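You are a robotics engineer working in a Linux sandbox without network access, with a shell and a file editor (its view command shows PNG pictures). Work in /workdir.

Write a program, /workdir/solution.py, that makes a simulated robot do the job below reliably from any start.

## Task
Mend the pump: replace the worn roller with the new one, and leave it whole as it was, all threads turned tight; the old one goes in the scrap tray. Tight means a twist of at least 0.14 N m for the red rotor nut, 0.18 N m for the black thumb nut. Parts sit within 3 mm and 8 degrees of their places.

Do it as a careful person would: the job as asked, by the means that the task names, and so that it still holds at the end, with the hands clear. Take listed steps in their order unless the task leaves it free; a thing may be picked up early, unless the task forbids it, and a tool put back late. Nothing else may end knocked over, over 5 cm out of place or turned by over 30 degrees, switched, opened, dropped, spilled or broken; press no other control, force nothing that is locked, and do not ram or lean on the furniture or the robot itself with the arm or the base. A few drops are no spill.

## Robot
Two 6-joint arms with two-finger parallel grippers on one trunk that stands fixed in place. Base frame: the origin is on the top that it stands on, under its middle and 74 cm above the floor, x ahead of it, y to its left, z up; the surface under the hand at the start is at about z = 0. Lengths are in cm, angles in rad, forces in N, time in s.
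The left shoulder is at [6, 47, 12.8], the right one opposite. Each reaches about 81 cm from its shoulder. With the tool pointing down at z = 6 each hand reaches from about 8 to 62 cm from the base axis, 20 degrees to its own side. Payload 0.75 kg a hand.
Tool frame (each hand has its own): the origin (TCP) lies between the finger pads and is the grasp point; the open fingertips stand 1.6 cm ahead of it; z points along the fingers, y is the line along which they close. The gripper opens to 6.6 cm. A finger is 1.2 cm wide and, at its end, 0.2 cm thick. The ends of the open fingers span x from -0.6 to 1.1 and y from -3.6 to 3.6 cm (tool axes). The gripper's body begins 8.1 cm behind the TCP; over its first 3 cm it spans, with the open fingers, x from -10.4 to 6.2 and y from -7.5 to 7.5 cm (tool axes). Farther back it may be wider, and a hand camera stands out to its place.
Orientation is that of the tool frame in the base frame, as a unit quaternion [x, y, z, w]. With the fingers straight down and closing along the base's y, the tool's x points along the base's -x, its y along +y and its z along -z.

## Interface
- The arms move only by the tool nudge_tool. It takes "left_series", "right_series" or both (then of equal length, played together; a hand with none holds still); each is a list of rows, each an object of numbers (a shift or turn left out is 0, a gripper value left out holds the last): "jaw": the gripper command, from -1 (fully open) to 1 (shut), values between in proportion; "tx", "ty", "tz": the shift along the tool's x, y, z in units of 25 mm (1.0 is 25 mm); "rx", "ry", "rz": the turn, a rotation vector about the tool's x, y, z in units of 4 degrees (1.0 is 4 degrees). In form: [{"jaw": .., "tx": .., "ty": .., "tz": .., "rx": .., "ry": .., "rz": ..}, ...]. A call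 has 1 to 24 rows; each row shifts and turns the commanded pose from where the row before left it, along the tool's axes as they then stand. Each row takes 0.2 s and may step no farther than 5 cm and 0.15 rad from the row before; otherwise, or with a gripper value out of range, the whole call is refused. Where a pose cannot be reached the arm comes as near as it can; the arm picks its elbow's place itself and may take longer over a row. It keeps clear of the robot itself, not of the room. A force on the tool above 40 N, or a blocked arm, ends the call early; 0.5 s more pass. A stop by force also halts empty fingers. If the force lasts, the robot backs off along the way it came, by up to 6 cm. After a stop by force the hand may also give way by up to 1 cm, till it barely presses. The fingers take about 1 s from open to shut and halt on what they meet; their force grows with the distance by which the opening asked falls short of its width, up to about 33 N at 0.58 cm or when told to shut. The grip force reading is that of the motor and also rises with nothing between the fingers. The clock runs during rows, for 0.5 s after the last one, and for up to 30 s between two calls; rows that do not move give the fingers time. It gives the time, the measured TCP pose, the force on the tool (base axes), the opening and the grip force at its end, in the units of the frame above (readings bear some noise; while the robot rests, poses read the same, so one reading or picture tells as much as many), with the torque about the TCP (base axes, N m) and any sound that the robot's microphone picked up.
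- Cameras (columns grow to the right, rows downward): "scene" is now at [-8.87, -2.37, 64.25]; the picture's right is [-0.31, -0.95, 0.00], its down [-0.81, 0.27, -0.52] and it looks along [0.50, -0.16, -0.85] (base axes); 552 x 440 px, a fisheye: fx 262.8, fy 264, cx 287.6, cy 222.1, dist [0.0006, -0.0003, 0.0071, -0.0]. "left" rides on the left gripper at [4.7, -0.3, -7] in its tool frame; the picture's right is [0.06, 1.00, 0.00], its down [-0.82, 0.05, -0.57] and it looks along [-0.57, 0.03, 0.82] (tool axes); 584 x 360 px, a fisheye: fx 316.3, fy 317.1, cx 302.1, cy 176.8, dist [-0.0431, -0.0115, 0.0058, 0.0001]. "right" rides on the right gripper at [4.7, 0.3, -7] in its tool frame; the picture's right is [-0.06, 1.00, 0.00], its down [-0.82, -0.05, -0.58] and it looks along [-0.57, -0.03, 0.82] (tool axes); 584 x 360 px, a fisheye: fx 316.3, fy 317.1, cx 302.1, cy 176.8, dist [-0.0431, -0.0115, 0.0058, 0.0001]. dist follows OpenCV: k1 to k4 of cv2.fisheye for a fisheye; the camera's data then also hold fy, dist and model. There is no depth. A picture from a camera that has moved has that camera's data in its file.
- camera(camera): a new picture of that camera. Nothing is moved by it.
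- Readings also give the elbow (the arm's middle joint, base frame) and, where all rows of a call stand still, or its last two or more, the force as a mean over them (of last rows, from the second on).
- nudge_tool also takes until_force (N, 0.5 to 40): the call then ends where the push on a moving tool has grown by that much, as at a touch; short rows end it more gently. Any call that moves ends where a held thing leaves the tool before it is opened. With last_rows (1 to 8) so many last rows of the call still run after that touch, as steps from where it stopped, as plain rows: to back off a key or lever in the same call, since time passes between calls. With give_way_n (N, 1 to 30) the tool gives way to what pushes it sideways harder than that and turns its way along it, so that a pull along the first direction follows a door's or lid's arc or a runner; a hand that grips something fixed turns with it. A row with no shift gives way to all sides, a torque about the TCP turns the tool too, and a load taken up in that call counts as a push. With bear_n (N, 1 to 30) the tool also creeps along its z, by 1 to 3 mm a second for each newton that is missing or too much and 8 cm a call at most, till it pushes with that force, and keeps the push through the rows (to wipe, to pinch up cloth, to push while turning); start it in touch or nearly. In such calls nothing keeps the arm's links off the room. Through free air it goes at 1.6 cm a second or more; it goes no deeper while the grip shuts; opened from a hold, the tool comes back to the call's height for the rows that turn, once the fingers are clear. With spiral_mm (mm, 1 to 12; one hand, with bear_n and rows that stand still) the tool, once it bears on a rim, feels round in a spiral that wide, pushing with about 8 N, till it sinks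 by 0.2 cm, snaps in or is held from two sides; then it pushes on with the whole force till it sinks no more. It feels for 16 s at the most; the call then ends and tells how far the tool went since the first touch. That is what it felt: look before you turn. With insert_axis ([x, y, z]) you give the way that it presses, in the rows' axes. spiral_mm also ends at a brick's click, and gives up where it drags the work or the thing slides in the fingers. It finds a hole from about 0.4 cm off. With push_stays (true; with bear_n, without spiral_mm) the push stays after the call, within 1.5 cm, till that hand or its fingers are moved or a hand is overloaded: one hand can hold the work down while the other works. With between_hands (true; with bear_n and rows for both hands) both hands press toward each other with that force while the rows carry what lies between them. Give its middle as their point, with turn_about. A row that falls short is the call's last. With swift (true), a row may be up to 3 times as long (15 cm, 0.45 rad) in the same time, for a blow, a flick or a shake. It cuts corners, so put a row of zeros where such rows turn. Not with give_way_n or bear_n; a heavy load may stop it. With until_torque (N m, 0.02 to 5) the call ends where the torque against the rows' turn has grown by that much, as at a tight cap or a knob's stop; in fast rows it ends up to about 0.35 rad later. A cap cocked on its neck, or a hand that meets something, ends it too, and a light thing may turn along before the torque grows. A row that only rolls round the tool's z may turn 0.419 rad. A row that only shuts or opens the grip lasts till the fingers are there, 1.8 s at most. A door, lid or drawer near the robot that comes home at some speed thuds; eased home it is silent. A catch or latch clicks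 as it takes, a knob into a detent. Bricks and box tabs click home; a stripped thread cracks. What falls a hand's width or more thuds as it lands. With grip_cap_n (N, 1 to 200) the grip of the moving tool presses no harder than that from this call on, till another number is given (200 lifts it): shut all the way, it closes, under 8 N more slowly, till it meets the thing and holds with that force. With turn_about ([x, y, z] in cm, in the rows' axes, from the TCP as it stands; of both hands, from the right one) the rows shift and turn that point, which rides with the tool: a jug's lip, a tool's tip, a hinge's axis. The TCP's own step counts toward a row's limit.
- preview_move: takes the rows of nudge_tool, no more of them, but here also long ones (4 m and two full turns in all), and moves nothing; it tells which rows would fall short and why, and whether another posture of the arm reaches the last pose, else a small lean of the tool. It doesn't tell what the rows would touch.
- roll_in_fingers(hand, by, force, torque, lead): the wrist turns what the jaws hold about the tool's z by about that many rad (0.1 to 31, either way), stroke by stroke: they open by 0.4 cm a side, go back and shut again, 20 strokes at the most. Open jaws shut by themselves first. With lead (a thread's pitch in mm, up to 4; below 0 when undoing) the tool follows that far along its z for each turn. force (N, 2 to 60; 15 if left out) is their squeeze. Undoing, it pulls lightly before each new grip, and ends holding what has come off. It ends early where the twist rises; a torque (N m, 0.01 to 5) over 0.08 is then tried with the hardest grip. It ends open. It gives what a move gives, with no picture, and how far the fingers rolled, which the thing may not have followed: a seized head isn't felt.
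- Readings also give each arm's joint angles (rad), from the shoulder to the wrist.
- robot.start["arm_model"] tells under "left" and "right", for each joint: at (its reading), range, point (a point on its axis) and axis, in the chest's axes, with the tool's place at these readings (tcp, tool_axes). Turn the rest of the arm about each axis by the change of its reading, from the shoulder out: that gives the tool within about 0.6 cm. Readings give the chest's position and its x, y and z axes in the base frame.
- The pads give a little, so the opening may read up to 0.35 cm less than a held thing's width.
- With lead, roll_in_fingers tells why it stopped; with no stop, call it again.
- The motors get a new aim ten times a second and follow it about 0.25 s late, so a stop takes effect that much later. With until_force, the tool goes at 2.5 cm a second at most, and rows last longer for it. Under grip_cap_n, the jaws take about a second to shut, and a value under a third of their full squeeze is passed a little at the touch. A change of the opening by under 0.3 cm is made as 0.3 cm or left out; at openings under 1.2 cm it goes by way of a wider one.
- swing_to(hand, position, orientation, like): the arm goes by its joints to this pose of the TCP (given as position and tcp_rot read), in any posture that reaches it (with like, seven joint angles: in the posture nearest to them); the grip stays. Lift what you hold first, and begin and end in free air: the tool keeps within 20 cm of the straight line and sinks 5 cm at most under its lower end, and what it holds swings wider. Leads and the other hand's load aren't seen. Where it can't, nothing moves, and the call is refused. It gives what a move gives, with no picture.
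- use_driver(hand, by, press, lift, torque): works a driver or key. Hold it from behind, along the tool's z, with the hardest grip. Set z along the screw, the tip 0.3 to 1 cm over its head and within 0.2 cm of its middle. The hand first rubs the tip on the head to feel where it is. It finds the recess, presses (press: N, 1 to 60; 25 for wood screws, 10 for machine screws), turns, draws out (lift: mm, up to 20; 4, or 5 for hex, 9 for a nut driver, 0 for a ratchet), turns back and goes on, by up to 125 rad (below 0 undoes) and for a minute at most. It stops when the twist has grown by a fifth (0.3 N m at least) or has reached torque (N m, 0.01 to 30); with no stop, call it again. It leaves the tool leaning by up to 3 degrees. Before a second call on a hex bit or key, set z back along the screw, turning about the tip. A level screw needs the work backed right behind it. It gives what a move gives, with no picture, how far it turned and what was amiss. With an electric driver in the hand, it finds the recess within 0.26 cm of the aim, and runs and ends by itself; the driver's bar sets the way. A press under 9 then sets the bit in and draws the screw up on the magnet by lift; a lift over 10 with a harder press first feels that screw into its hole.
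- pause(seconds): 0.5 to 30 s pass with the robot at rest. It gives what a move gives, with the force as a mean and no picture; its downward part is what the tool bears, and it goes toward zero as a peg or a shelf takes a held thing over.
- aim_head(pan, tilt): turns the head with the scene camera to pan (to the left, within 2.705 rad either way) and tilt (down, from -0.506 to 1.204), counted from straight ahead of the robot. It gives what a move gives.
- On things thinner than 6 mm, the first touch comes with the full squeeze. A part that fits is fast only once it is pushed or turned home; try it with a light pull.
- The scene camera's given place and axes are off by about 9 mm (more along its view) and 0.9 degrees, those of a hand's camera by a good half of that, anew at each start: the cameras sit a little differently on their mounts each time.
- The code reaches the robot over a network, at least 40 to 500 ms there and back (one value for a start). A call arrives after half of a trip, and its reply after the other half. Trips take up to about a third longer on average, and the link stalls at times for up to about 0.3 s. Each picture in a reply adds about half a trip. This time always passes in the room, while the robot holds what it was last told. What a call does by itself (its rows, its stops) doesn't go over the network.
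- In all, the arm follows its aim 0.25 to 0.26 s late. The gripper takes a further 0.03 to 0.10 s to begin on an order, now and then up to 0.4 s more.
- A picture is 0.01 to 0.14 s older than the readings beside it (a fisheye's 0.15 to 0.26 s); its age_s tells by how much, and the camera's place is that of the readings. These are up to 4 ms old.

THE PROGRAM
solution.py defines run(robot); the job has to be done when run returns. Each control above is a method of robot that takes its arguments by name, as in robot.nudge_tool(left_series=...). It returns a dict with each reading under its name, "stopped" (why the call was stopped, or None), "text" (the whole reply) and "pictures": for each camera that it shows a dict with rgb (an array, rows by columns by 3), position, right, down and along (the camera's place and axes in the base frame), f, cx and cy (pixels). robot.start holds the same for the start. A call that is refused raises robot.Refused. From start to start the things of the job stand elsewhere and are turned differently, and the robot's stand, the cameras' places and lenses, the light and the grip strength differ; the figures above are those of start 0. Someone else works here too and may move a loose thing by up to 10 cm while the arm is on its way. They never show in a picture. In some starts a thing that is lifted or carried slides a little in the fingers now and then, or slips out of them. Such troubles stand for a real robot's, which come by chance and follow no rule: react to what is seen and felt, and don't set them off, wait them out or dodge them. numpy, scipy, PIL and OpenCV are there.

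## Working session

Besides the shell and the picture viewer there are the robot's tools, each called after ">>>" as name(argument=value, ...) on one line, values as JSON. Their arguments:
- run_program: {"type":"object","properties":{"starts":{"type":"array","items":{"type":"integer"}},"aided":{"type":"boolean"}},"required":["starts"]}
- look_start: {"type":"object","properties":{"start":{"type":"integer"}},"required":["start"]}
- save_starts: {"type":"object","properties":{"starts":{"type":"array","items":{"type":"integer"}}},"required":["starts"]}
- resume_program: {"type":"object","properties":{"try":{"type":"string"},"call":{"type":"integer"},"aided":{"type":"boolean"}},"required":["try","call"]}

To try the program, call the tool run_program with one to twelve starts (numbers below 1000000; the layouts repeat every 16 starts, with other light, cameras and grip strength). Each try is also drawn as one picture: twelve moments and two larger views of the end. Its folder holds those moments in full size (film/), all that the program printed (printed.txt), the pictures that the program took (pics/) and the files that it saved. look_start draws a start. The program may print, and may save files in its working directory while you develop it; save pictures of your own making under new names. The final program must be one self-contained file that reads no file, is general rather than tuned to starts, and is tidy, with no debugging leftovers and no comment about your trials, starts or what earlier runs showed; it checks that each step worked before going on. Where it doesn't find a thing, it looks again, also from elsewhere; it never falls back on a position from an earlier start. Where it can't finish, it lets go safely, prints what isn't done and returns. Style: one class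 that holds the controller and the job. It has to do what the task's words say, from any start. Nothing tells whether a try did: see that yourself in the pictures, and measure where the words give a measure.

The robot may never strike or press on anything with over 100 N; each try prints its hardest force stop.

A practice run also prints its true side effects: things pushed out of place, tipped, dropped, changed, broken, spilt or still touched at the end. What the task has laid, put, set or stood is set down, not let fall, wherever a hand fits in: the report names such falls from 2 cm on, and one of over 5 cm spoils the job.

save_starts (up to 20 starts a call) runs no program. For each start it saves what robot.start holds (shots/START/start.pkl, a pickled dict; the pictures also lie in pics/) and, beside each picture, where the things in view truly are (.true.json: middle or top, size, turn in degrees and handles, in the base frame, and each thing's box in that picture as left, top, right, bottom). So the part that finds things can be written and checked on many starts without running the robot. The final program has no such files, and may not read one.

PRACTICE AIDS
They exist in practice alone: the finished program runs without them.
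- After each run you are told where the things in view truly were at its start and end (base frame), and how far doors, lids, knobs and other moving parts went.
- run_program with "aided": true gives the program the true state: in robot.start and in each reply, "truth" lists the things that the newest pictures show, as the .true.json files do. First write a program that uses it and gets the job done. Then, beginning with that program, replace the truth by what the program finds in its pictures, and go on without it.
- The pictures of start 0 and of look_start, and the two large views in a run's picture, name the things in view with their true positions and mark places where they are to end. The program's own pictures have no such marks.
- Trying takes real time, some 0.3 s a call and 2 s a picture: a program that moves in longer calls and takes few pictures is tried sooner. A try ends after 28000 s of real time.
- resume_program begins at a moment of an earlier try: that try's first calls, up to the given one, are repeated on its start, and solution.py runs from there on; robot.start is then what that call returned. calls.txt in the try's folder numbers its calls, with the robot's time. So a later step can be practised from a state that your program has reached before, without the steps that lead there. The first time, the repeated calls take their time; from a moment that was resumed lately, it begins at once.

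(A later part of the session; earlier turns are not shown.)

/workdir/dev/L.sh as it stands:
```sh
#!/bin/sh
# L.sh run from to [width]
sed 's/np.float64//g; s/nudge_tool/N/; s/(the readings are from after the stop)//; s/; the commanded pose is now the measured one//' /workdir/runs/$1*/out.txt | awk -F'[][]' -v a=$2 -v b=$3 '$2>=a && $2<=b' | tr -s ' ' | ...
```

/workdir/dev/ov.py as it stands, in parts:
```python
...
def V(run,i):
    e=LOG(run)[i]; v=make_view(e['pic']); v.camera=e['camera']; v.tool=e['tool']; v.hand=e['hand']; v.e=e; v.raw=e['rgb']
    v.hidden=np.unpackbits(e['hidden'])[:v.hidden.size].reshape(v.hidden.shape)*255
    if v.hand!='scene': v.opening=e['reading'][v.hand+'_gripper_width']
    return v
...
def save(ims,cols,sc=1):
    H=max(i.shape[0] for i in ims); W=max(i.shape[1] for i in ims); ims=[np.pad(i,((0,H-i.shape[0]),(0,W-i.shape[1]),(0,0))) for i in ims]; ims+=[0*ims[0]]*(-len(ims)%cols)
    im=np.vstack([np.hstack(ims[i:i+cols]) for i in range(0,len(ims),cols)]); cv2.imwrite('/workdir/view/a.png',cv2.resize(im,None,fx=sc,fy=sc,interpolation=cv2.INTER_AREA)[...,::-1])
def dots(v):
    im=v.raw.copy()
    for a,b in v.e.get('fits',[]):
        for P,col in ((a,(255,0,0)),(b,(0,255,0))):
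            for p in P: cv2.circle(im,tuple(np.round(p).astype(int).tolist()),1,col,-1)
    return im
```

>>> run_program(starts=[0,1,6,8,9,4,3,10], aided=true)

```text
start 0: the program ran to its end; ended at 370 s after 180 calls; force stops 7, the hardest at 53 N; side effects: none; picture: runs/022_start0/film.png
truly, at the start (base frame, cm): steel rotor middle [29.7, 3.0, 7.3], turned -90.0 degrees; roller middle [38.5, -5.6, 1.1], turned 44.0 degrees; blue rotor disc middle [29.7, 3.0, 8.9], turned -90.0 degrees; amber pump guard middle [29.7, 3.0, 11.7], turned -90.0 degrees; black thumb nut middle [29.7, 9.0, 13.0], turned -90.0 degrees; black thumb nut middle [29.7, -3.0, 13.0], turned -90.0 degrees; worn roller middle [27.8, 3.0, 7.3], turned -90.0 degrees; scrap tray top [30.2, -16.6, 0.4], turned -41.0 degrees; scrap tray middle [30.2, -16.6, 1.4], turned -41.0 degrees; leaflet middle [51.5, 9.6, 13.3], turned -90.0 degrees; filling nozzle middle [27.2, 40.2, 3.4], turned 90.0 degrees; green piston middle [32.2, 40.2, 4.0], turned 90.0 degrees; filling nozzle middle [27.2, 45.0, 3.4], turned 90.0 degrees; red piston middle [32.2, 45.0, 4.0], turned 90.0 degrees; grey parts block middle [29.7, 45.0, 1.4], turned -90.0 degrees; purple nozzle cap middle [19.7, 45.0, 0.8], turned 90.0 degrees
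truly, at the end (base frame, cm): steel rotor middle [29.7, 3.0, 7.3], turned -90.0 degrees; roller middle [38.5, -5.6, 1.1], turned 44.0 degrees; roller middle [29.7, 1.1, 7.3], turned -90.0 degrees; blue rotor disc middle [29.7, 3.0, 8.9], turned -90.0 degrees; amber pump guard middle [29.7, 3.0, 11.7], turned -90.0 degrees; black thumb nut middle [29.7, 9.0, 13.6], turned 103.0 degrees; black thumb nut middle [29.7, -3.0, 13.6], turned 115.0 degrees; worn roller middle [27.8, 3.0, 7.3], turned -90.0 degrees; scrap tray top [30.2, -16.6, 0.4], turned -41.0 degrees; leaflet middle [51.5, 9.6, 13.3], turned -90.0 degrees; scrap tray middle [30.2, -16.6, 1.4], turned -41.0 degrees; green piston middle [32.2, 40.2, 4.0], turned 90.0 degrees; filling nozzle middle [27.2, 40.2, 3.4], turned 90.0 degrees; yellow pump cylinder middle [-7.3, -13.5, 2.8], turned -86.0 degrees; red piston middle [32.2, 45.0, 4.0], turned 90.0 degrees; filling nozzle middle [27.2, 45.0, 3.4], turned 90.0 degrees

start 1: the program ran to its end; ended at 385 s after 169 calls; force stops 0; side effects: none; picture: runs/022_start1/film.png
truly, at the start (base frame, cm): steel rotor middle [29.7, -7.0, 7.3], turned -90.0 degrees; roller middle [8.6, -7.2, 1.1], turned -86.0 degrees; blue rotor disc middle [29.7, -7.0, 8.9], turned -90.0 degrees; amber pump guard middle [29.7, -7.0, 11.7], turned -90.0 degrees; black thumb nut middle [29.7, -1.0, 13.0], turned -90.0 degrees; black thumb nut middle [29.7, -13.0, 13.0], turned -90.0 degrees; worn roller middle [27.8, -7.0, 7.3], turned -90.0 degrees; scrap tray top [31.8, -25.9, 0.4], turned -110.0 degrees; yellow piston middle [32.2, 39.8, 4.0], turned 90.0 degrees; filling nozzle middle [27.2, 39.8, 3.4], turned 90.0 degrees; red piston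 middle [32.2, 35.0, 4.0], turned 90.0 degrees; filling nozzle middle [27.2, 35.0, 3.4], turned 90.0 degrees; scrap tray middle [31.8, -25.9, 1.4], turned -110.0 degrees; green piston middle [32.2, 30.2, 4.0], turned 90.0 degrees; filling nozzle middle [27.2, 30.2, 3.4], turned 90.0 degrees; purple nozzle cap middle [19.7, 46.0, 0.8], turned 90.0 degrees
truly, at the end (base frame, cm): steel rotor middle [29.7, -7.0, 7.3], turned -91.0 degrees; roller middle [8.6, -7.2, 1.1], turned -86.0 degrees; roller middle [29.7, -8.9, 7.3], turned -92.0 degrees; roller middle [31.6, -7.0, 7.3], turned -91.0 degrees; roller middle [29.8, -5.1, 7.3], turned -92.0 degrees; blue rotor disc middle [15.8, -12.9, 0.4], turned -87.0 degrees; amber pump guard middle [16.0, 1.8, 0.4], turned -90.0 degrees; red rotor nut middle [26.1, -8.3, 6.3], turned 86.0 degrees; black thumb nut middle [5.7, 4.9, 0.9], turned 87.0 degrees; black thumb nut middle [15.9, -4.2, 1.7], turned 108.0 degrees; worn roller middle [27.8, -6.9, 7.3], turned -93.0 degrees; scrap tray top [31.8, -25.9, 0.4], turned -110.0 degrees; green piston middle [32.2, 30.2, 4.0], turned 90.0 degrees; red piston middle [32.2, 35.0, 4.0], turned 90.0 degrees; filling nozzle middle [27.2, 30.2, 3.4], turned 90.0 degrees; filling nozzle middle [27.2, 35.0, 3.4], turned 90.0 degrees

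start 6: the program ran to its end; ended at 400 s after 189 calls; force stops 1, the hardest at 46 N; side effects: none; picture: runs/022_start6/film.png
truly, at the start (base frame, cm): steel rotor middle [34.7, -7.0, 7.3], turned -90.0 degrees; roller middle [35.9, -21.9, 1.1], turned -122.0 degrees; blue rotor disc middle [34.7, -7.0, 8.9], turned -90.0 degrees; amber pump guard middle [34.7, -7.0, 11.7], turned -90.0 degrees; black thumb nut middle [34.7, -1.0, 13.0], turned -90.0 degrees; black thumb nut middle [34.7, -13.0, 13.0], turned -90.0 degrees; worn roller middle [32.8, -7.0, 7.3], turned -90.0 degrees; scrap tray top [40.6, -34.6, 0.4], turned -84.0 degrees; leaflet middle [52.5, -4.1, 13.3], turned -86.0 degrees; filling nozzle middle [32.2, 30.2, 3.4], turned 90.0 degrees; green piston middle [37.2, 30.2, 4.0], turned 90.0 degrees; scrap tray middle [40.6, -34.6, 1.4], turned -84.0 degrees; filling nozzle middle [32.2, 35.0, 3.4], turned 90.0 degrees; red piston middle [37.2, 35.0, 4.0], turned 90.0 degrees; grey parts block middle [34.7, 35.0, 1.4], turned -90.0 degrees; purple nozzle cap middle [24.7, 35.0, 0.8], turned 90.0 degrees
truly, at the end (base frame, cm): steel rotor middle [34.7, -7.0, 7.3], turned -89.0 degrees; roller middle [35.9, -21.9, 1.1], turned -122.0 degrees; blue rotor disc middle [34.7, -7.0, 8.9], turned -89.0 degrees; amber pump guard middle [20.8, -6.9, 0.4], turned -89.0 degrees; red rotor nut middle [34.7, -7.0, 10.8], turned 104.0 degrees; black thumb nut middle [20.7, -1.0, 1.7], turned 113.0 degrees; black thumb nut middle [20.9, -13.0, 1.7], turned 138.0 degrees; worn roller middle [32.9, -7.0, 7.3], turned -89.0 degrees; scrap tray top [40.6, -34.6, 0.4], turned -84.0 degrees; leaflet middle [52.5, -4.1, 13.3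], turned -86.0 degrees; filling nozzle middle [32.2, 30.2, 3.4], turned 90.0 degrees; filling nozzle middle [32.2, 35.0, 3.4], turned 90.0 degrees; green piston middle [37.2, 30.2, 4.0], turned 90.0 degrees; red piston middle [37.2, 35.0, 4.0], turned 90.0 degrees; filling nozzle middle [32.2, 39.8, 3.4], turned 90.0 degrees; yellow piston middle [37.2, 39.8, 4.0], turned 90.0 degrees

start 8: the program ran to its end; ended at 378 s after 185 calls; force stops 6, the hardest at 50 N; side effects: none; picture: runs/022_start8/film.png
truly, at the start (base frame, cm): steel rotor middle [29.7, -2.0, 7.3], turned -90.0 degrees; roller middle [20.7, -26.0, 1.1], turned -84.0 degrees; blue rotor disc middle [29.7, -2.0, 8.9], turned -90.0 degrees; amber pump guard middle [29.7, -2.0, 11.7], turned -90.0 degrees; black thumb nut middle [29.7, 4.0, 13.0], turned -90.0 degrees; black thumb nut middle [29.7, -8.0, 13.0], turned -90.0 degrees; scrap tray top [33.6, -24.8, 0.4], turned -93.0 degrees; scrap tray middle [33.6, -24.8, 1.4], turned -93.0 degrees; leaflet middle [53.6, -2.0, 13.3], turned -90.0 degrees; filling nozzle middle [27.2, 35.2, 3.4], turned 90.0 degrees; green piston middle [32.2, 35.2, 4.0], turned 90.0 degrees; filling nozzle middle [27.2, 40.0, 3.4], turned 90.0 degrees; red piston middle [32.2, 40.0, 4.0], turned 90.0 degrees; grey parts block middle [29.7, 40.0, 1.4], turned -90.0 degrees
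truly, at the end (base frame, cm): steel rotor middle [29.7, -2.0, 7.3], turned -90.0 degrees; roller middle [20.7, -26.0, 1.1], turned -84.0 degrees; blue rotor disc middle [29.7, -2.0, 8.9], turned -90.0 degrees; amber pump guard middle [29.7, -1.9, 11.7], turned -90.0 degrees; black thumb nut middle [29.7, 4.0, 13.6], turned 110.0 degrees; black thumb nut middle [24.1, -14.3, 0.9], turned 112.0 degrees; worn roller middle [27.8, -2.0, 7.3], turned -90.0 degrees; scrap tray top [33.6, -24.8, 0.4], turned -93.0 degrees; green piston middle [32.2, 35.2, 4.0], turned 90.0 degrees; filling nozzle middle [27.2, 35.2, 3.4], turned 90.0 degrees; red piston middle [32.2, 40.0, 4.0], turned 90.0 degrees; filling nozzle middle [27.2, 40.0, 3.4], turned 90.0 degrees; leaflet middle [53.6, -2.0, 13.3], turned -90.0 degrees; yellow piston middle [32.2, 44.8, 4.0], turned 90.0 degrees; filling nozzle middle [27.2, 44.8, 3.4], turned 90.0 degrees; grey parts block middle [29.7, 40.0, 1.4], turned -90.0 degrees

start 9: the program ran to its end; ended at 348 s after 184 calls; force stops 6, the hardest at 47 N; side effects: none; picture: runs/022_start9/film.png
truly, at the start (base frame, cm): steel rotor middle [34.7, -2.0, 7.3], turned -90.0 degrees; roller middle [39.6, -13.8, 1.1], turned 142.0 degrees; blue rotor disc middle [34.7, -2.0, 8.9], turned -90.0 degrees; amber pump guard middle [34.7, -2.0, 11.7], turned -90.0 degrees; black thumb nut middle [34.7, 4.0, 13.0], turned -90.0 degrees; black thumb nut middle [34.7, -8.0, 13.0], turned -90.0 degrees; worn roller middle [32.8, -2.0, 7.3], turned -90.0 degrees; scrap tray top [35.0, -26.4, 0.4], turned -133.0 degrees; scrap tray middle [35.0, -26.4, 1.4], turned -133.0 degrees; leaflet middle [54.6, 5.9, 13.3], turned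 -83.0 degrees; filling nozzle middle [32.2, 35.2, 3.4], turned 90.0 degrees; green piston middle [37.2, 35.2, 4.0], turned 90.0 degrees; filling nozzle middle [32.2, 40.0, 3.4], turned 90.0 degrees; red piston middle [37.2, 40.0, 4.0], turned 90.0 degrees; purple nozzle cap middle [24.7, 40.0, 0.8], turned 90.0 degrees; grey parts block middle [34.7, 40.0, 1.4], turned -90.0 degrees
truly, at the end (base frame, cm): steel rotor middle [34.7, -2.0, 7.3], turned -90.0 degrees; blue rotor disc middle [34.7, -2.0, 8.9], turned -90.0 degrees; amber pump guard middle [34.7, -1.9, 11.7], turned -90.0 degrees; black thumb nut middle [34.7, 4.0, 13.6], turned 114.0 degrees; black thumb nut middle [4.2, -11.2, 1.4], turned -7.0 degrees; worn roller middle [32.8, -2.0, 7.3], turned -90.0 degrees; scrap tray top [35.0, -26.4, 0.4], turned -133.0 degrees; leaflet middle [54.6, 5.9, 13.3], turned -83.0 degrees; filling nozzle middle [32.2, 35.2, 3.4], turned 90.0 degrees; green piston middle [37.2, 35.2, 4.0], turned 90.0 degrees; filling nozzle middle [32.2, 40.0, 3.4], turned 90.0 degrees; red piston middle [37.2, 40.0, 4.0], turned 90.0 degrees; filling nozzle middle [32.2, 44.8, 3.4], turned 90.0 degrees; yellow piston middle [37.2, 44.8, 4.0], turned 90.0 degrees; grey parts block middle [34.7, 40.0, 1.4], turned -90.0 degrees; purple nozzle cap middle [24.7, 40.0, 0.8], turned 90.0 degrees

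start 4: the program ran to its end; ended at 363 s after 185 calls; force stops 6, the hardest at 47 N; side effects: none; picture: runs/022_start4/film.png
truly, at the start (base frame, cm): steel rotor middle [34.7, 3.0, 7.3], turned -90.0 degrees; roller middle [18.2, -1.2, 1.1], turned 141.0 degrees; blue rotor disc middle [34.7, 3.0, 8.9], turned -90.0 degrees; amber pump guard middle [34.7, 3.0, 11.7], turned -90.0 degrees; black thumb nut middle [34.7, 9.0, 13.0], turned -90.0 degrees; black thumb nut middle [34.7, -3.0, 13.0], turned -90.0 degrees; worn roller middle [32.8, 3.0, 7.3], turned -90.0 degrees; scrap tray top [24.2, -13.1, 0.4], turned 73.0 degrees; scrap tray middle [24.2, -13.1, 1.4], turned 73.0 degrees; filling nozzle middle [32.2, 40.2, 3.4], turned 90.0 degrees; leaflet middle [51.9, -2.0, 13.3], turned -86.0 degrees; green piston middle [37.2, 40.2, 4.0], turned 90.0 degrees; filling nozzle middle [32.2, 45.0, 3.4], turned 90.0 degrees; red piston middle [37.2, 45.0, 4.0], turned 90.0 degrees; grey parts block middle [34.7, 45.0, 1.4], turned -90.0 degrees; purple nozzle cap middle [24.7, 45.0, 0.8], turned 90.0 degrees
truly, at the end (base frame, cm): steel rotor middle [34.7, 3.0, 7.3], turned -90.0 degrees; roller middle [18.2, -1.2, 1.1], turned 141.0 degrees; roller middle [34.7, 1.1, 7.3], turned -90.0 degrees; blue rotor disc middle [34.7, 3.0, 8.9], turned -90.0 degrees; amber pump guard middle [34.7, 2.9, 11.7], turned -90.0 degrees; black thumb nut middle [34.7, 9.0, 13.6], turned 112.0 degrees; black thumb nut middle [36.7, -14.1, 0.9], turned 66.0 degrees; worn roller middle [32.8, 3.0, 7.3], turned -90.0 degrees; scrap tray top [24.2, -13.1, 0.4], turned 73.0 degrees; leaflet middle [51.9, -2.0, 13.3], turned -86.0 degrees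; scrap tray middle [24.2, -13.1, 1.4], turned 73.0 degrees; green piston middle [37.2, 40.2, 4.0], turned 90.0 degrees; filling nozzle middle [32.2, 40.2, 3.4], turned 90.0 degrees; yellow pump cylinder middle [-2.3, -13.5, 2.8], turned -86.0 degrees; red piston middle [37.2, 45.0, 4.0], turned 90.0 degrees; filling nozzle middle [32.2, 45.0, 3.4], turned 90.0 degrees

start 3: the program ran to its end; ended at 376 s after 179 calls; force stops 1, the hardest at 40 N; side effects: none; picture: runs/022_start3/film.png
truly, at the start (base frame, cm): steel rotor middle [29.7, 3.0, 7.3], turned -90.0 degrees; roller middle [20.8, 6.4, 1.1], turned 77.0 degrees; blue rotor disc middle [29.7, 3.0, 8.9], turned -90.0 degrees; amber pump guard middle [29.7, 3.0, 11.7], turned -90.0 degrees; black thumb nut middle [29.7, 9.0, 13.0], turned -90.0 degrees; black thumb nut middle [29.7, -3.0, 13.0], turned -90.0 degrees; worn roller middle [27.8, 3.0, 7.3], turned -90.0 degrees; scrap tray top [23.4, -15.1, 0.4], turned -126.0 degrees; scrap tray middle [23.4, -15.1, 1.4], turned -126.0 degrees; leaflet middle [53.6, 3.0, 13.3], turned -90.0 degrees; green piston middle [32.2, 40.2, 4.0], turned 90.0 degrees; filling nozzle middle [27.2, 40.2, 3.4], turned 90.0 degrees; red piston middle [32.2, 45.0, 4.0], turned 90.0 degrees; filling nozzle middle [27.2, 45.0, 3.4], turned 90.0 degrees; grey parts block middle [29.7, 45.0, 1.4], turned -90.0 degrees; yellow piston middle [32.2, 49.8, 4.0], turned 90.0 degrees
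truly, at the end (base frame, cm): steel rotor middle [29.7, 3.0, 7.3], turned -90.0 degrees; roller middle [20.8, 6.4, 1.1], turned 77.0 degrees; blue rotor disc middle [29.7, 3.0, 8.9], turned -90.0 degrees; amber pump guard middle [14.6, -1.9, 0.4], turned -89.0 degrees; red rotor nut middle [35.5, 40.4, 1.4], turned -6.0 degrees; black thumb nut middle [15.6, 29.4, 0.9], turned -143.0 degrees; black thumb nut middle [14.4, -2.8, 1.7], turned -129.0 degrees; worn roller middle [27.8, 3.0, 7.3], turned -89.0 degrees; scrap tray top [23.4, -15.1, 0.4], turned -126.0 degrees; green piston middle [32.2, 40.2, 4.0], turned 90.0 degrees; filling nozzle middle [27.2, 40.2, 3.4], turned 90.0 degrees; red piston middle [32.2, 45.0, 4.0], turned 90.0 degrees; scrap tray middle [23.4, -15.1, 1.4], turned -126.0 degrees; filling nozzle middle [27.2, 45.0, 3.4], turned 90.0 degrees; yellow piston middle [32.2, 49.8, 4.0], turned 90.0 degrees; grey parts block middle [29.7, 45.0, 1.4], turned -90.0 degrees

start 10: the program ran to its end; ended at 330 s after 175 calls; force stops 8, the hardest at 50 N; side effects: pump nut0 on the floor; picture: runs/022_start10/film.png
truly, at the start (base frame, cm): steel rotor middle [29.7, -2.0, 7.3], turned -90.0 degrees; roller middle [30.5, 11.6, 1.1], turned -53.0 degrees; blue rotor disc middle [29.7, -2.0, 8.9], turned -90.0 degrees; amber pump guard middle [29.7, -2.0, 11.7], turned -90.0 degrees; black thumb nut middle [29.7, 4.0, 13.0], turned -90.0 degrees; black thumb nut middle [29.7, -8.0, 13.0], turned -90.0 degrees; scrap tray top [25.6, -30.6, 0.4], turned 177.0 degrees; leaflet middle [50.5, -4.4, 13.3], turned -90.0 degrees; scrap tray middle [25.6, -30.6, 1.4], turned 177.0 degrees; filling nozzle middle [27.2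, 35.2, 3.4], turned 90.0 degrees; green piston middle [32.2, 35.2, 4.0], turned 90.0 degrees; filling nozzle middle [27.2, 40.0, 3.4], turned 90.0 degrees; red piston middle [32.2, 40.0, 4.0], turned 90.0 degrees; grey parts block middle [29.7, 40.0, 1.4], turned -90.0 degrees
truly, at the end (base frame, cm): steel rotor middle [29.7, -2.0, 7.3], turned -90.0 degrees; blue rotor disc middle [29.7, -2.0, 8.9], turned -90.0 degrees; amber pump guard middle [29.7, -1.9, 11.7], turned -90.0 degrees; black thumb nut middle [-18.8, 79.1, -73.1], turned 142.0 degrees; black thumb nut middle [29.7, -8.0, 13.6], turned 105.0 degrees; worn roller middle [27.8, -2.0, 7.3], turned -90.0 degrees; scrap tray top [25.6, -30.6, 0.4], turned 177.0 degrees; leaflet middle [50.5, -4.4, 13.3], turned -90.0 degrees; green piston middle [32.2, 35.2, 4.0], turned 90.0 degrees; filling nozzle middle [27.2, 35.2, 3.4], turned 90.0 degrees; red piston middle [32.2, 40.0, 4.0], turned 90.0 degrees; filling nozzle middle [27.2, 40.0, 3.4], turned 90.0 degrees; yellow piston middle [32.2, 44.8, 4.0], turned 90.0 degrees; filling nozzle middle [27.2, 44.8, 3.4], turned 90.0 degrees; grey parts block middle [29.7, 40.0, 1.4], turned -90.0 degrees; purple nozzle cap middle [19.7, 40.0, 0.8], turned 90.0 degrees
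```

```bash
cd /workdir && python3 - <<'E'
import re,glob
for f in sorted(glob.glob('/workdir/runs/022*/out.txt')):
    L=open(f).read().split('\n')
    for i,l in enumerate(L):
        if 'DROP' in l:
            name=re.search(r'DROP (.*?) \[',l)[1]; key={'left thumb nut':'thumb nut','right thumb nut':'thumb nut','worn roller':'orn roller'}.get(name,name)
            t=[x for x in L[i:i+12] if 'TRUE' in x]
            items=sorted({s.strip().split('after ')[-1].split('hand ')[-1] for x in t for s in x.split(';') if key in s})
            print(f[18:25],l.split('!!')[1],'->',items)
E
```

```text
start0/  DROP left thumb nut [-0.5  6.5 17. ] -> ['thumb nut [0.0, -6.0, 13.0] y-90 t0', 'thumb nut [0.0, 6.0, 13.6] y103 t0']
start0/  DROP right thumb nut [-1.6 -7.2 17.4] -> ['thumb nut [0.0, -6.0, 13.6] y115 t0', 'thumb nut [0.0, 6.0, 13.6] y103 t0']
start0/  DROP guard [-0.1 -0.2 15.3] -> ['pump guard [0.0, 0.0, 11.7] y-90 t0']
start1/  DROP left thumb nut [-4.   8.3 16.3] -> ['thumb nut [-24.0, 11.9, 0.9] y87 t180', 'thumb nut [0.0, -6.0, 13.0] y-90 t0']
start1/  DROP right thumb nut [ 0.2 -6.  16.3] -> ['thumb nut [-24.0, 11.9, 0.9] y87 t180', 'thumb nut [0.0, -6.0, 13.6] y108 t0']
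start1/  DROP rotor nut [-2.9 -1.3 17. ] -> ['rotor nut [-3.4, -1.3, 6.4] y89 t63']
start1/  DROP worn roller [-1.5  0.2 11.5] -> ['orn roller [-1.9, 0.1, 7.3] y-93 t0']
start10  DROP left thumb nut [-1.3  7.5 17. ] -> ['thumb nut [-48.5, 81.1, -73.1] y142 t180', 'thumb nut [0.0, -6.0, 13.0] y-90 t0']
start10  DROP right thumb nut [ 0.3 -5.8 14.7] -> ['thumb nut [-48.5, 81.1, -73.1] y142 t180', 'thumb nut [0.0, -6.0, 13.6] y106 t0']
start10  DROP guard [ 0.4  0.  18.2] -> ['pump guard [0.0, 0.0, 11.7] y-90 t0']
start3/  DROP left thumb nut [-3.1 10.5 16.4] -> ['thumb nut [-14.1, 26.4, 0.9] y-143 t0', 'thumb nut [0.0, -6.0, 13.0] y-90 t0']
start3/  DROP right thumb nut [-0.1 -5.8 15.5] -> ['thumb nut [-14.1, 26.4, 0.9] y-143 t0', 'thumb nut [0.0, -6.0, 13.6] y111 t0']
start3/  DROP guard [-14.8  -5.2  13.3] -> ['pump guard [-15.1, -4.9, 0.4] y-89 t0']
start3/  DROP rotor nut [ 0.1 -0.2 12.9] -> ['rotor nut [0.0, 0.1, 10.8] y101 t0']
start3/  DROP disc [ 0.  -0.2 12.4] -> ['rotor disc [0.0, 0.1, 8.9] y-90 t0']
start3/  DROP worn roller [-1.3 26.2 21.4] -> ['orn roller [-1.9, 0.0, 7.3] y-89 t0']
start4/  DROP left thumb nut [ 0.2  5.9 16.2] -> ['thumb nut [0.0, -6.0, 13.0] y-90 t0', 'thumb nut [0.0, 6.0, 13.6] y112 t0']
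start4/  DROP guard [ 0.1 -0.2 15.6] -> ['pump guard [0.0, 0.0, 11.7] y-90 t0']
start6/  DROP left thumb nut [-0.   6.2 15. ] -> ['thumb nut [0.0, -6.0, 13.0] y-90 t0', 'thumb nut [0.0, 6.0, 13.6] y113 t0']
start6/  DROP right thumb nut [ 0.1 -5.7 16.4] -> ['thumb nut [0.0, -6.0, 13.6] y117 t0', 'thumb nut [0.0, 6.0, 13.6] y113 t0']
start6/  DROP guard [-14.2  -0.9   4.2] -> ['pump guard [-13.9, 0.1, 0.4] y-89 t0']
start6/  DROP rotor nut [ 0.4  0.3 15.7] -> ['rotor nut [0.0, 0.0, 10.8] y101 t0']
start6/  DROP disc [ 0.5  0.2 14.3] -> ['rotor disc [0.0, 0.0, 8.9] y-90 t0']
start8/  DROP left thumb nut [-0.1  5.7 16.1] -> ['thumb nut [0.0, -6.0, 13.0] y-90 t0', 'thumb nut [0.0, 6.0, 13.6] y110 t0']
start8/  DROP right thumb nut [ -7.6 -13.7  16.3] -> ['thumb nut [-5.6, -12.3, 0.9] y112 t0', 'thumb nut [0.0, 6.0, 13.6] y110 t0']
start8/  DROP guard [-0.1  0.4 14.9] -> ['pump guard [0.0, 0.0, 11.7] y-90 t0']
start9/  DROP left thumb nut [ 0.   5.9 14.7] -> ['thumb nut [0.0, -6.0, 13.0] y-90 t0', 'thumb nut [0.0, 6.0, 13.6] y114 t0']
start9/  DROP right thumb nut [-1.1 -8.2 17. ] -> ['thumb nut [-30.5, -9.2, 1.4] y-7 t90', 'thumb nut [0.0, 6.0, 13.6] y114 t0']
start9/  DROP guard [ 0.3  0.1 14.7] -> ['pump guard [0.0, 0.0, 11.7] y-90 t0']
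```

```bash
cd /workdir && n=$(grep -m1 'slipped out' runs/020_start25/out.txt | sed 's/\[\([0-9]*\)\].*/\1/'); sh dev/L.sh 020_start25 $((n-16)) $((n+3)) 170 | grep -v -E 'learn|local'; echo; sh dev/L.sh 021_start33 182 200 150 | grep -v -E 'learn|local'; echo; sh dev/L.sh 021_start32 327 345 150 | grep -v -E 'learn|local';  grep -l 'slipped out' runs/0*/out.txt
```

```text
[278] part rotor nut [-0.06 -0.02 9.21] tilt 0.8 102 0.98 #66
[278] seated [-0.6 -0.2 -0.9]
[278] CHECKPOINT 03 after call 278
[278] == fit the guard 0 t 548.5
[278] guess guard [-14. 0.06] right
[280] part guard [-13.95 -0.01 0.03] tilt 0.0 61 1.0 #67
[282] part guard [-13.95 0.01 -0.02] tilt 0.1 63 1.0 #68
[284] part guard [-13.94 0.03 -0.01] tilt 0.2 63 1.0 #69
[284] close [-0.4 -1.5 -1. ] [-0.2 0.2 -0.1]
[284] trim right [-0.4 -1.5 -1. ] [-0.2 0.2 -0.1] [-1.6 -2.6 -4.1 6.1 2.2 -4.3]
[285] trim right [0.8 0.6 0.1] [ 0.5 -0.2 -0.5] [-1.6 -5.6 -4.1 1.1 9.2 4.7]
[286] > N right {'grip_cap_n': 200} t 559.1 at [-14.01 0.04 1.57] F [-0.7, -0.2, 4.0] Tz 0.07 w 5.3 32.5 roll -0.347 lead [-2 -6 -4 3 4 3] 
[288] part guard [-14.03 0.14 3.21] tilt 0.8 54 1.0 #70
[288] grasp [-0. -0.3 15.9] [ 1. -0.4]
[290] part guard [ 0.1 -0.05 16.08] tilt 0.4 19 0.35 #71
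[290] part guard [-0.08 -0.11 15.48] tilt 1.7 57 1.0 #71
[290] grasp [ 0.4 -0.3 22.4] [-0.6 -0.2]
[290] offset [-0.3 -0.7 41.7] [-9.4, -14.8, -7.8]
[292] part guard [-0.27 -0.03 13.71] tilt 0.7 57 1.0 #72
[292] grasp [ 0.5 -0.3 22.4] [-0.5 -0.3]
[292] offset [-1.7 -0.2 24. ] [10.7, 17.0, 3.9]
[292] trim right [1.7 0.2 0. ] [ 0.4 -0.6 -0. ] [ -2.9 -54. 2.6 1. -9.2 0.6]
[293] trim right [-0.9 -0.3 -0.1] [0. 0.3 0.3] [ -2.9 -47. -7.4 -0.5 2.9 -2.4]
[294] > N right {} t 569.7 at [-0.28 0.22 14.34] F [6.5, 8.7, 3.2] Tz -0.01 w 0.0 26.0 roll -0.579 lead [ -3 -51 0 2 -3 -1] stopped in row 8 (right hand): the held thing 
[294] !! the guard slipped out of the fingers
[294] == fit the guard 1 t 569.7

[182] > N right {'grip_cap_n': 200} t 366.9 at [-21.25 -0.19 2.47] F [-1.4, 3.2, 10.0] Tz 0.0 w 1.57 33.3 roll 2.047 lead [-3 -3 -6 -1 2 -4] 
[184] part new roller [-21.28 -0.02 3.07] tilt 1.4 48 0.94 #42
[184] grasp [ 1.6 0.1 22.6] [1.2 0.1]
[186] rotor 1.9 126 0.9 #43
[188] part new roller [-1.96 0.1 11.88] tilt 1.4 44 0.83 #44
[188] grasp [ 1.5 0. 23.2] [ 0.6 -1.1]
[188] offset [-1.1 1.5 56.8] [1.1, -0.2, 3.5]
[190] part new roller [-1.88 -0.06 9.62] tilt 0.4 40 0.77 #45
[190] grasp [ 1.7 0.1 22.5] [ 0.9 -1. ]
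[190] offset [ 0.2 -0.1 34.4] [0.7, 1.0, 4.6]
[190] trim right [-0.2 0.1 0. ] [0.2 0.3 0.5] [ 2.8 -1.1 -5.3 -3.2 2.4 -1.2]
[192] part new roller [-1.8 -0.2 8.15] tilt 3.1 21 0.33 #46
[192] part new roller [-2.04 0.03 7.96] tilt 27.0 52 0.81 #46
[192] grasp [ 4.1 0.1 25.9] [-25.6 -2.9]
[192] offset [-1.9 0.7 17.9] [0.3, 1.1, 8.4]
[192] put [-1.9 0.7 17.9]
[193] home [-0.7 1.9 -0.5] [1.4, 3.5, 17.4]
[197] part new roller [-1.91 0.16 6.25] tilt 1.4 84 0.86 #47
[197] seated [-0.1 2.3 0.5]
[197] CHECKPOINT 05 after call 197
[197] == fit the disc 0 t 384.5
[197] guess disc [ 5.28 -33.87] right
[199] part disc [ 5.31 -33.95 0.3 ] tilt 0.0 43 1.0 #48

[327] part guard [-13.99 0.09 0.11] tilt 0.2 65 1.0 #86
[327] trim left [-0.8 -0.2 0.2] [0. 0.1 0. ] [ 4.4 -2.3 1.9 -2.5 -5.6 -1.2]
[328] > N left {'grip_cap_n': 200} t 587.8 at [-14.37 -0.14 1.64] F [-2.2, 0.8, 9.9] Tz -0.05 w 5.3 32.7 roll -0.25 lead [ -5 -2 0 -10 -5 12] 
[330] part guard [-14.23 0.24 2.93] tilt 0.6 54 1.0 #87
[330] grasp [ 2.5 0.2 15.6] [ 0.3 -0.6]
[332] part guard [-0.08 -0.02 15.85] tilt 0.4 53 1.0 #88
[332] grasp [ 2.3 0.2 15.6] [ 0.2 -0.4]
[332] offset [-0.3 -0.2 45.4] [-6.2, 11.8, -5.6]
[334] part guard [ 0.07 0.07 13.4 ] tilt 0.6 47 0.87 #89
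[334] grasp [ 2.3 0.2 15.5] [ 0.1 -0.4]
[334] offset [ 1.4 0.5 21.1] [6.1, -14.1, 1.8]
[334] trim left [-1.4 -0.5 0. ] [-0.6 -0. 0. ] [ -1.6 -49.2 2.9 0.2 -4.6 1.1]
[335] trim left [-1.1 -0.5 -0.2] [-0.5 -0.1 0. ] [ -1.6 -48.2 0.9 7.9 -4.6 1.1]
[337] part guard [-0.06 -0.36 11.8 ] tilt 3.7 40 0.71 #90
[337] grasp [-1.8 0.2 15.6] [ 0.4 -4. ]
[337] offset [-0. -3.8 5.2] [6.6, -12.2, 2.3]
[337] put [-0. -3.8 5.2]
[338] home [-0. -0.1 1. ] [2.6, -4.6, 16.4]
[342] part guard [-0.01 -0. 11.43] tilt 0.3 51 0.81 #91
[342] seated [-0.1 -0. 1.3]
[342] CHECKPOINT 02 after call 342
[342] == fit the right thumb nut 0 t 600.6
[342] guess right thumb nut [ -9.91 -12.92] right
[345] part right thumb nut [ -9.89 -12.96 0.11] tilt 0.0 93 0.89 #92
runs/019_start0/out.txt
runs/020_start17/out.txt
runs/020_start25/out.txt
runs/021_start32/out.txt
runs/022_start0/out.txt
runs/022_start1/out.txt
runs/022_start10/out.txt
runs/022_start3/out.txt
runs/022_start4/out.txt
runs/022_start6/out.txt
runs/022_start8/out.txt
runs/022_start9/out.txt
```

```bash
cd /workdir/dev && python3 - <<'E'
from ov import *
ims=[]
for run,i in (('021_start33',45),('021_start33',46),('021_start32',90)):
    v=V(run,i); im=dots(v); ims.append(im[40:330,150:450]); 
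for run,i in (('021_start33',45),('021_start33',46),('021_start32',90)):
    v=V(run,i); ims.append(v.raw[40:330,150:450])
save(ims,3,1.5)
E
grep -h "part .*#" ../runs/021*/out.txt | python3 -c "
import sys,re,collections,numpy as np
D=collections.defaultdict(list)
for l in sys.stdin:
    m=re.search(r'part (.*?) \[.*tilt (\S+) (\d+) (\S+)',l); D[m[1]].append(float(m[4]))
for k,v in D.items(): print(k,len(v),np.percentile(v,[0,2,5,25,50]).round(2), (np.array(v)<0.66).sum())"
```

```text
left thumb nut 157 [0.77 0.82 0.87 0.91 0.94] 0
right thumb nut 159 [0.78 0.84 0.86 0.91 0.94] 0
guard 135 [0.71 0.75 0.79 0.89 1.  ] 0
rotor nut 160 [0.   0.89 0.89 0.93 0.95] 2
disc 138 [0.38 0.88 0.92 0.97 1.  ] 1
worn roller 89 [0.85 0.86 0.87 0.92 0.96] 0
new roller 138 [0.   0.36 0.77 0.87 0.93] 6
```

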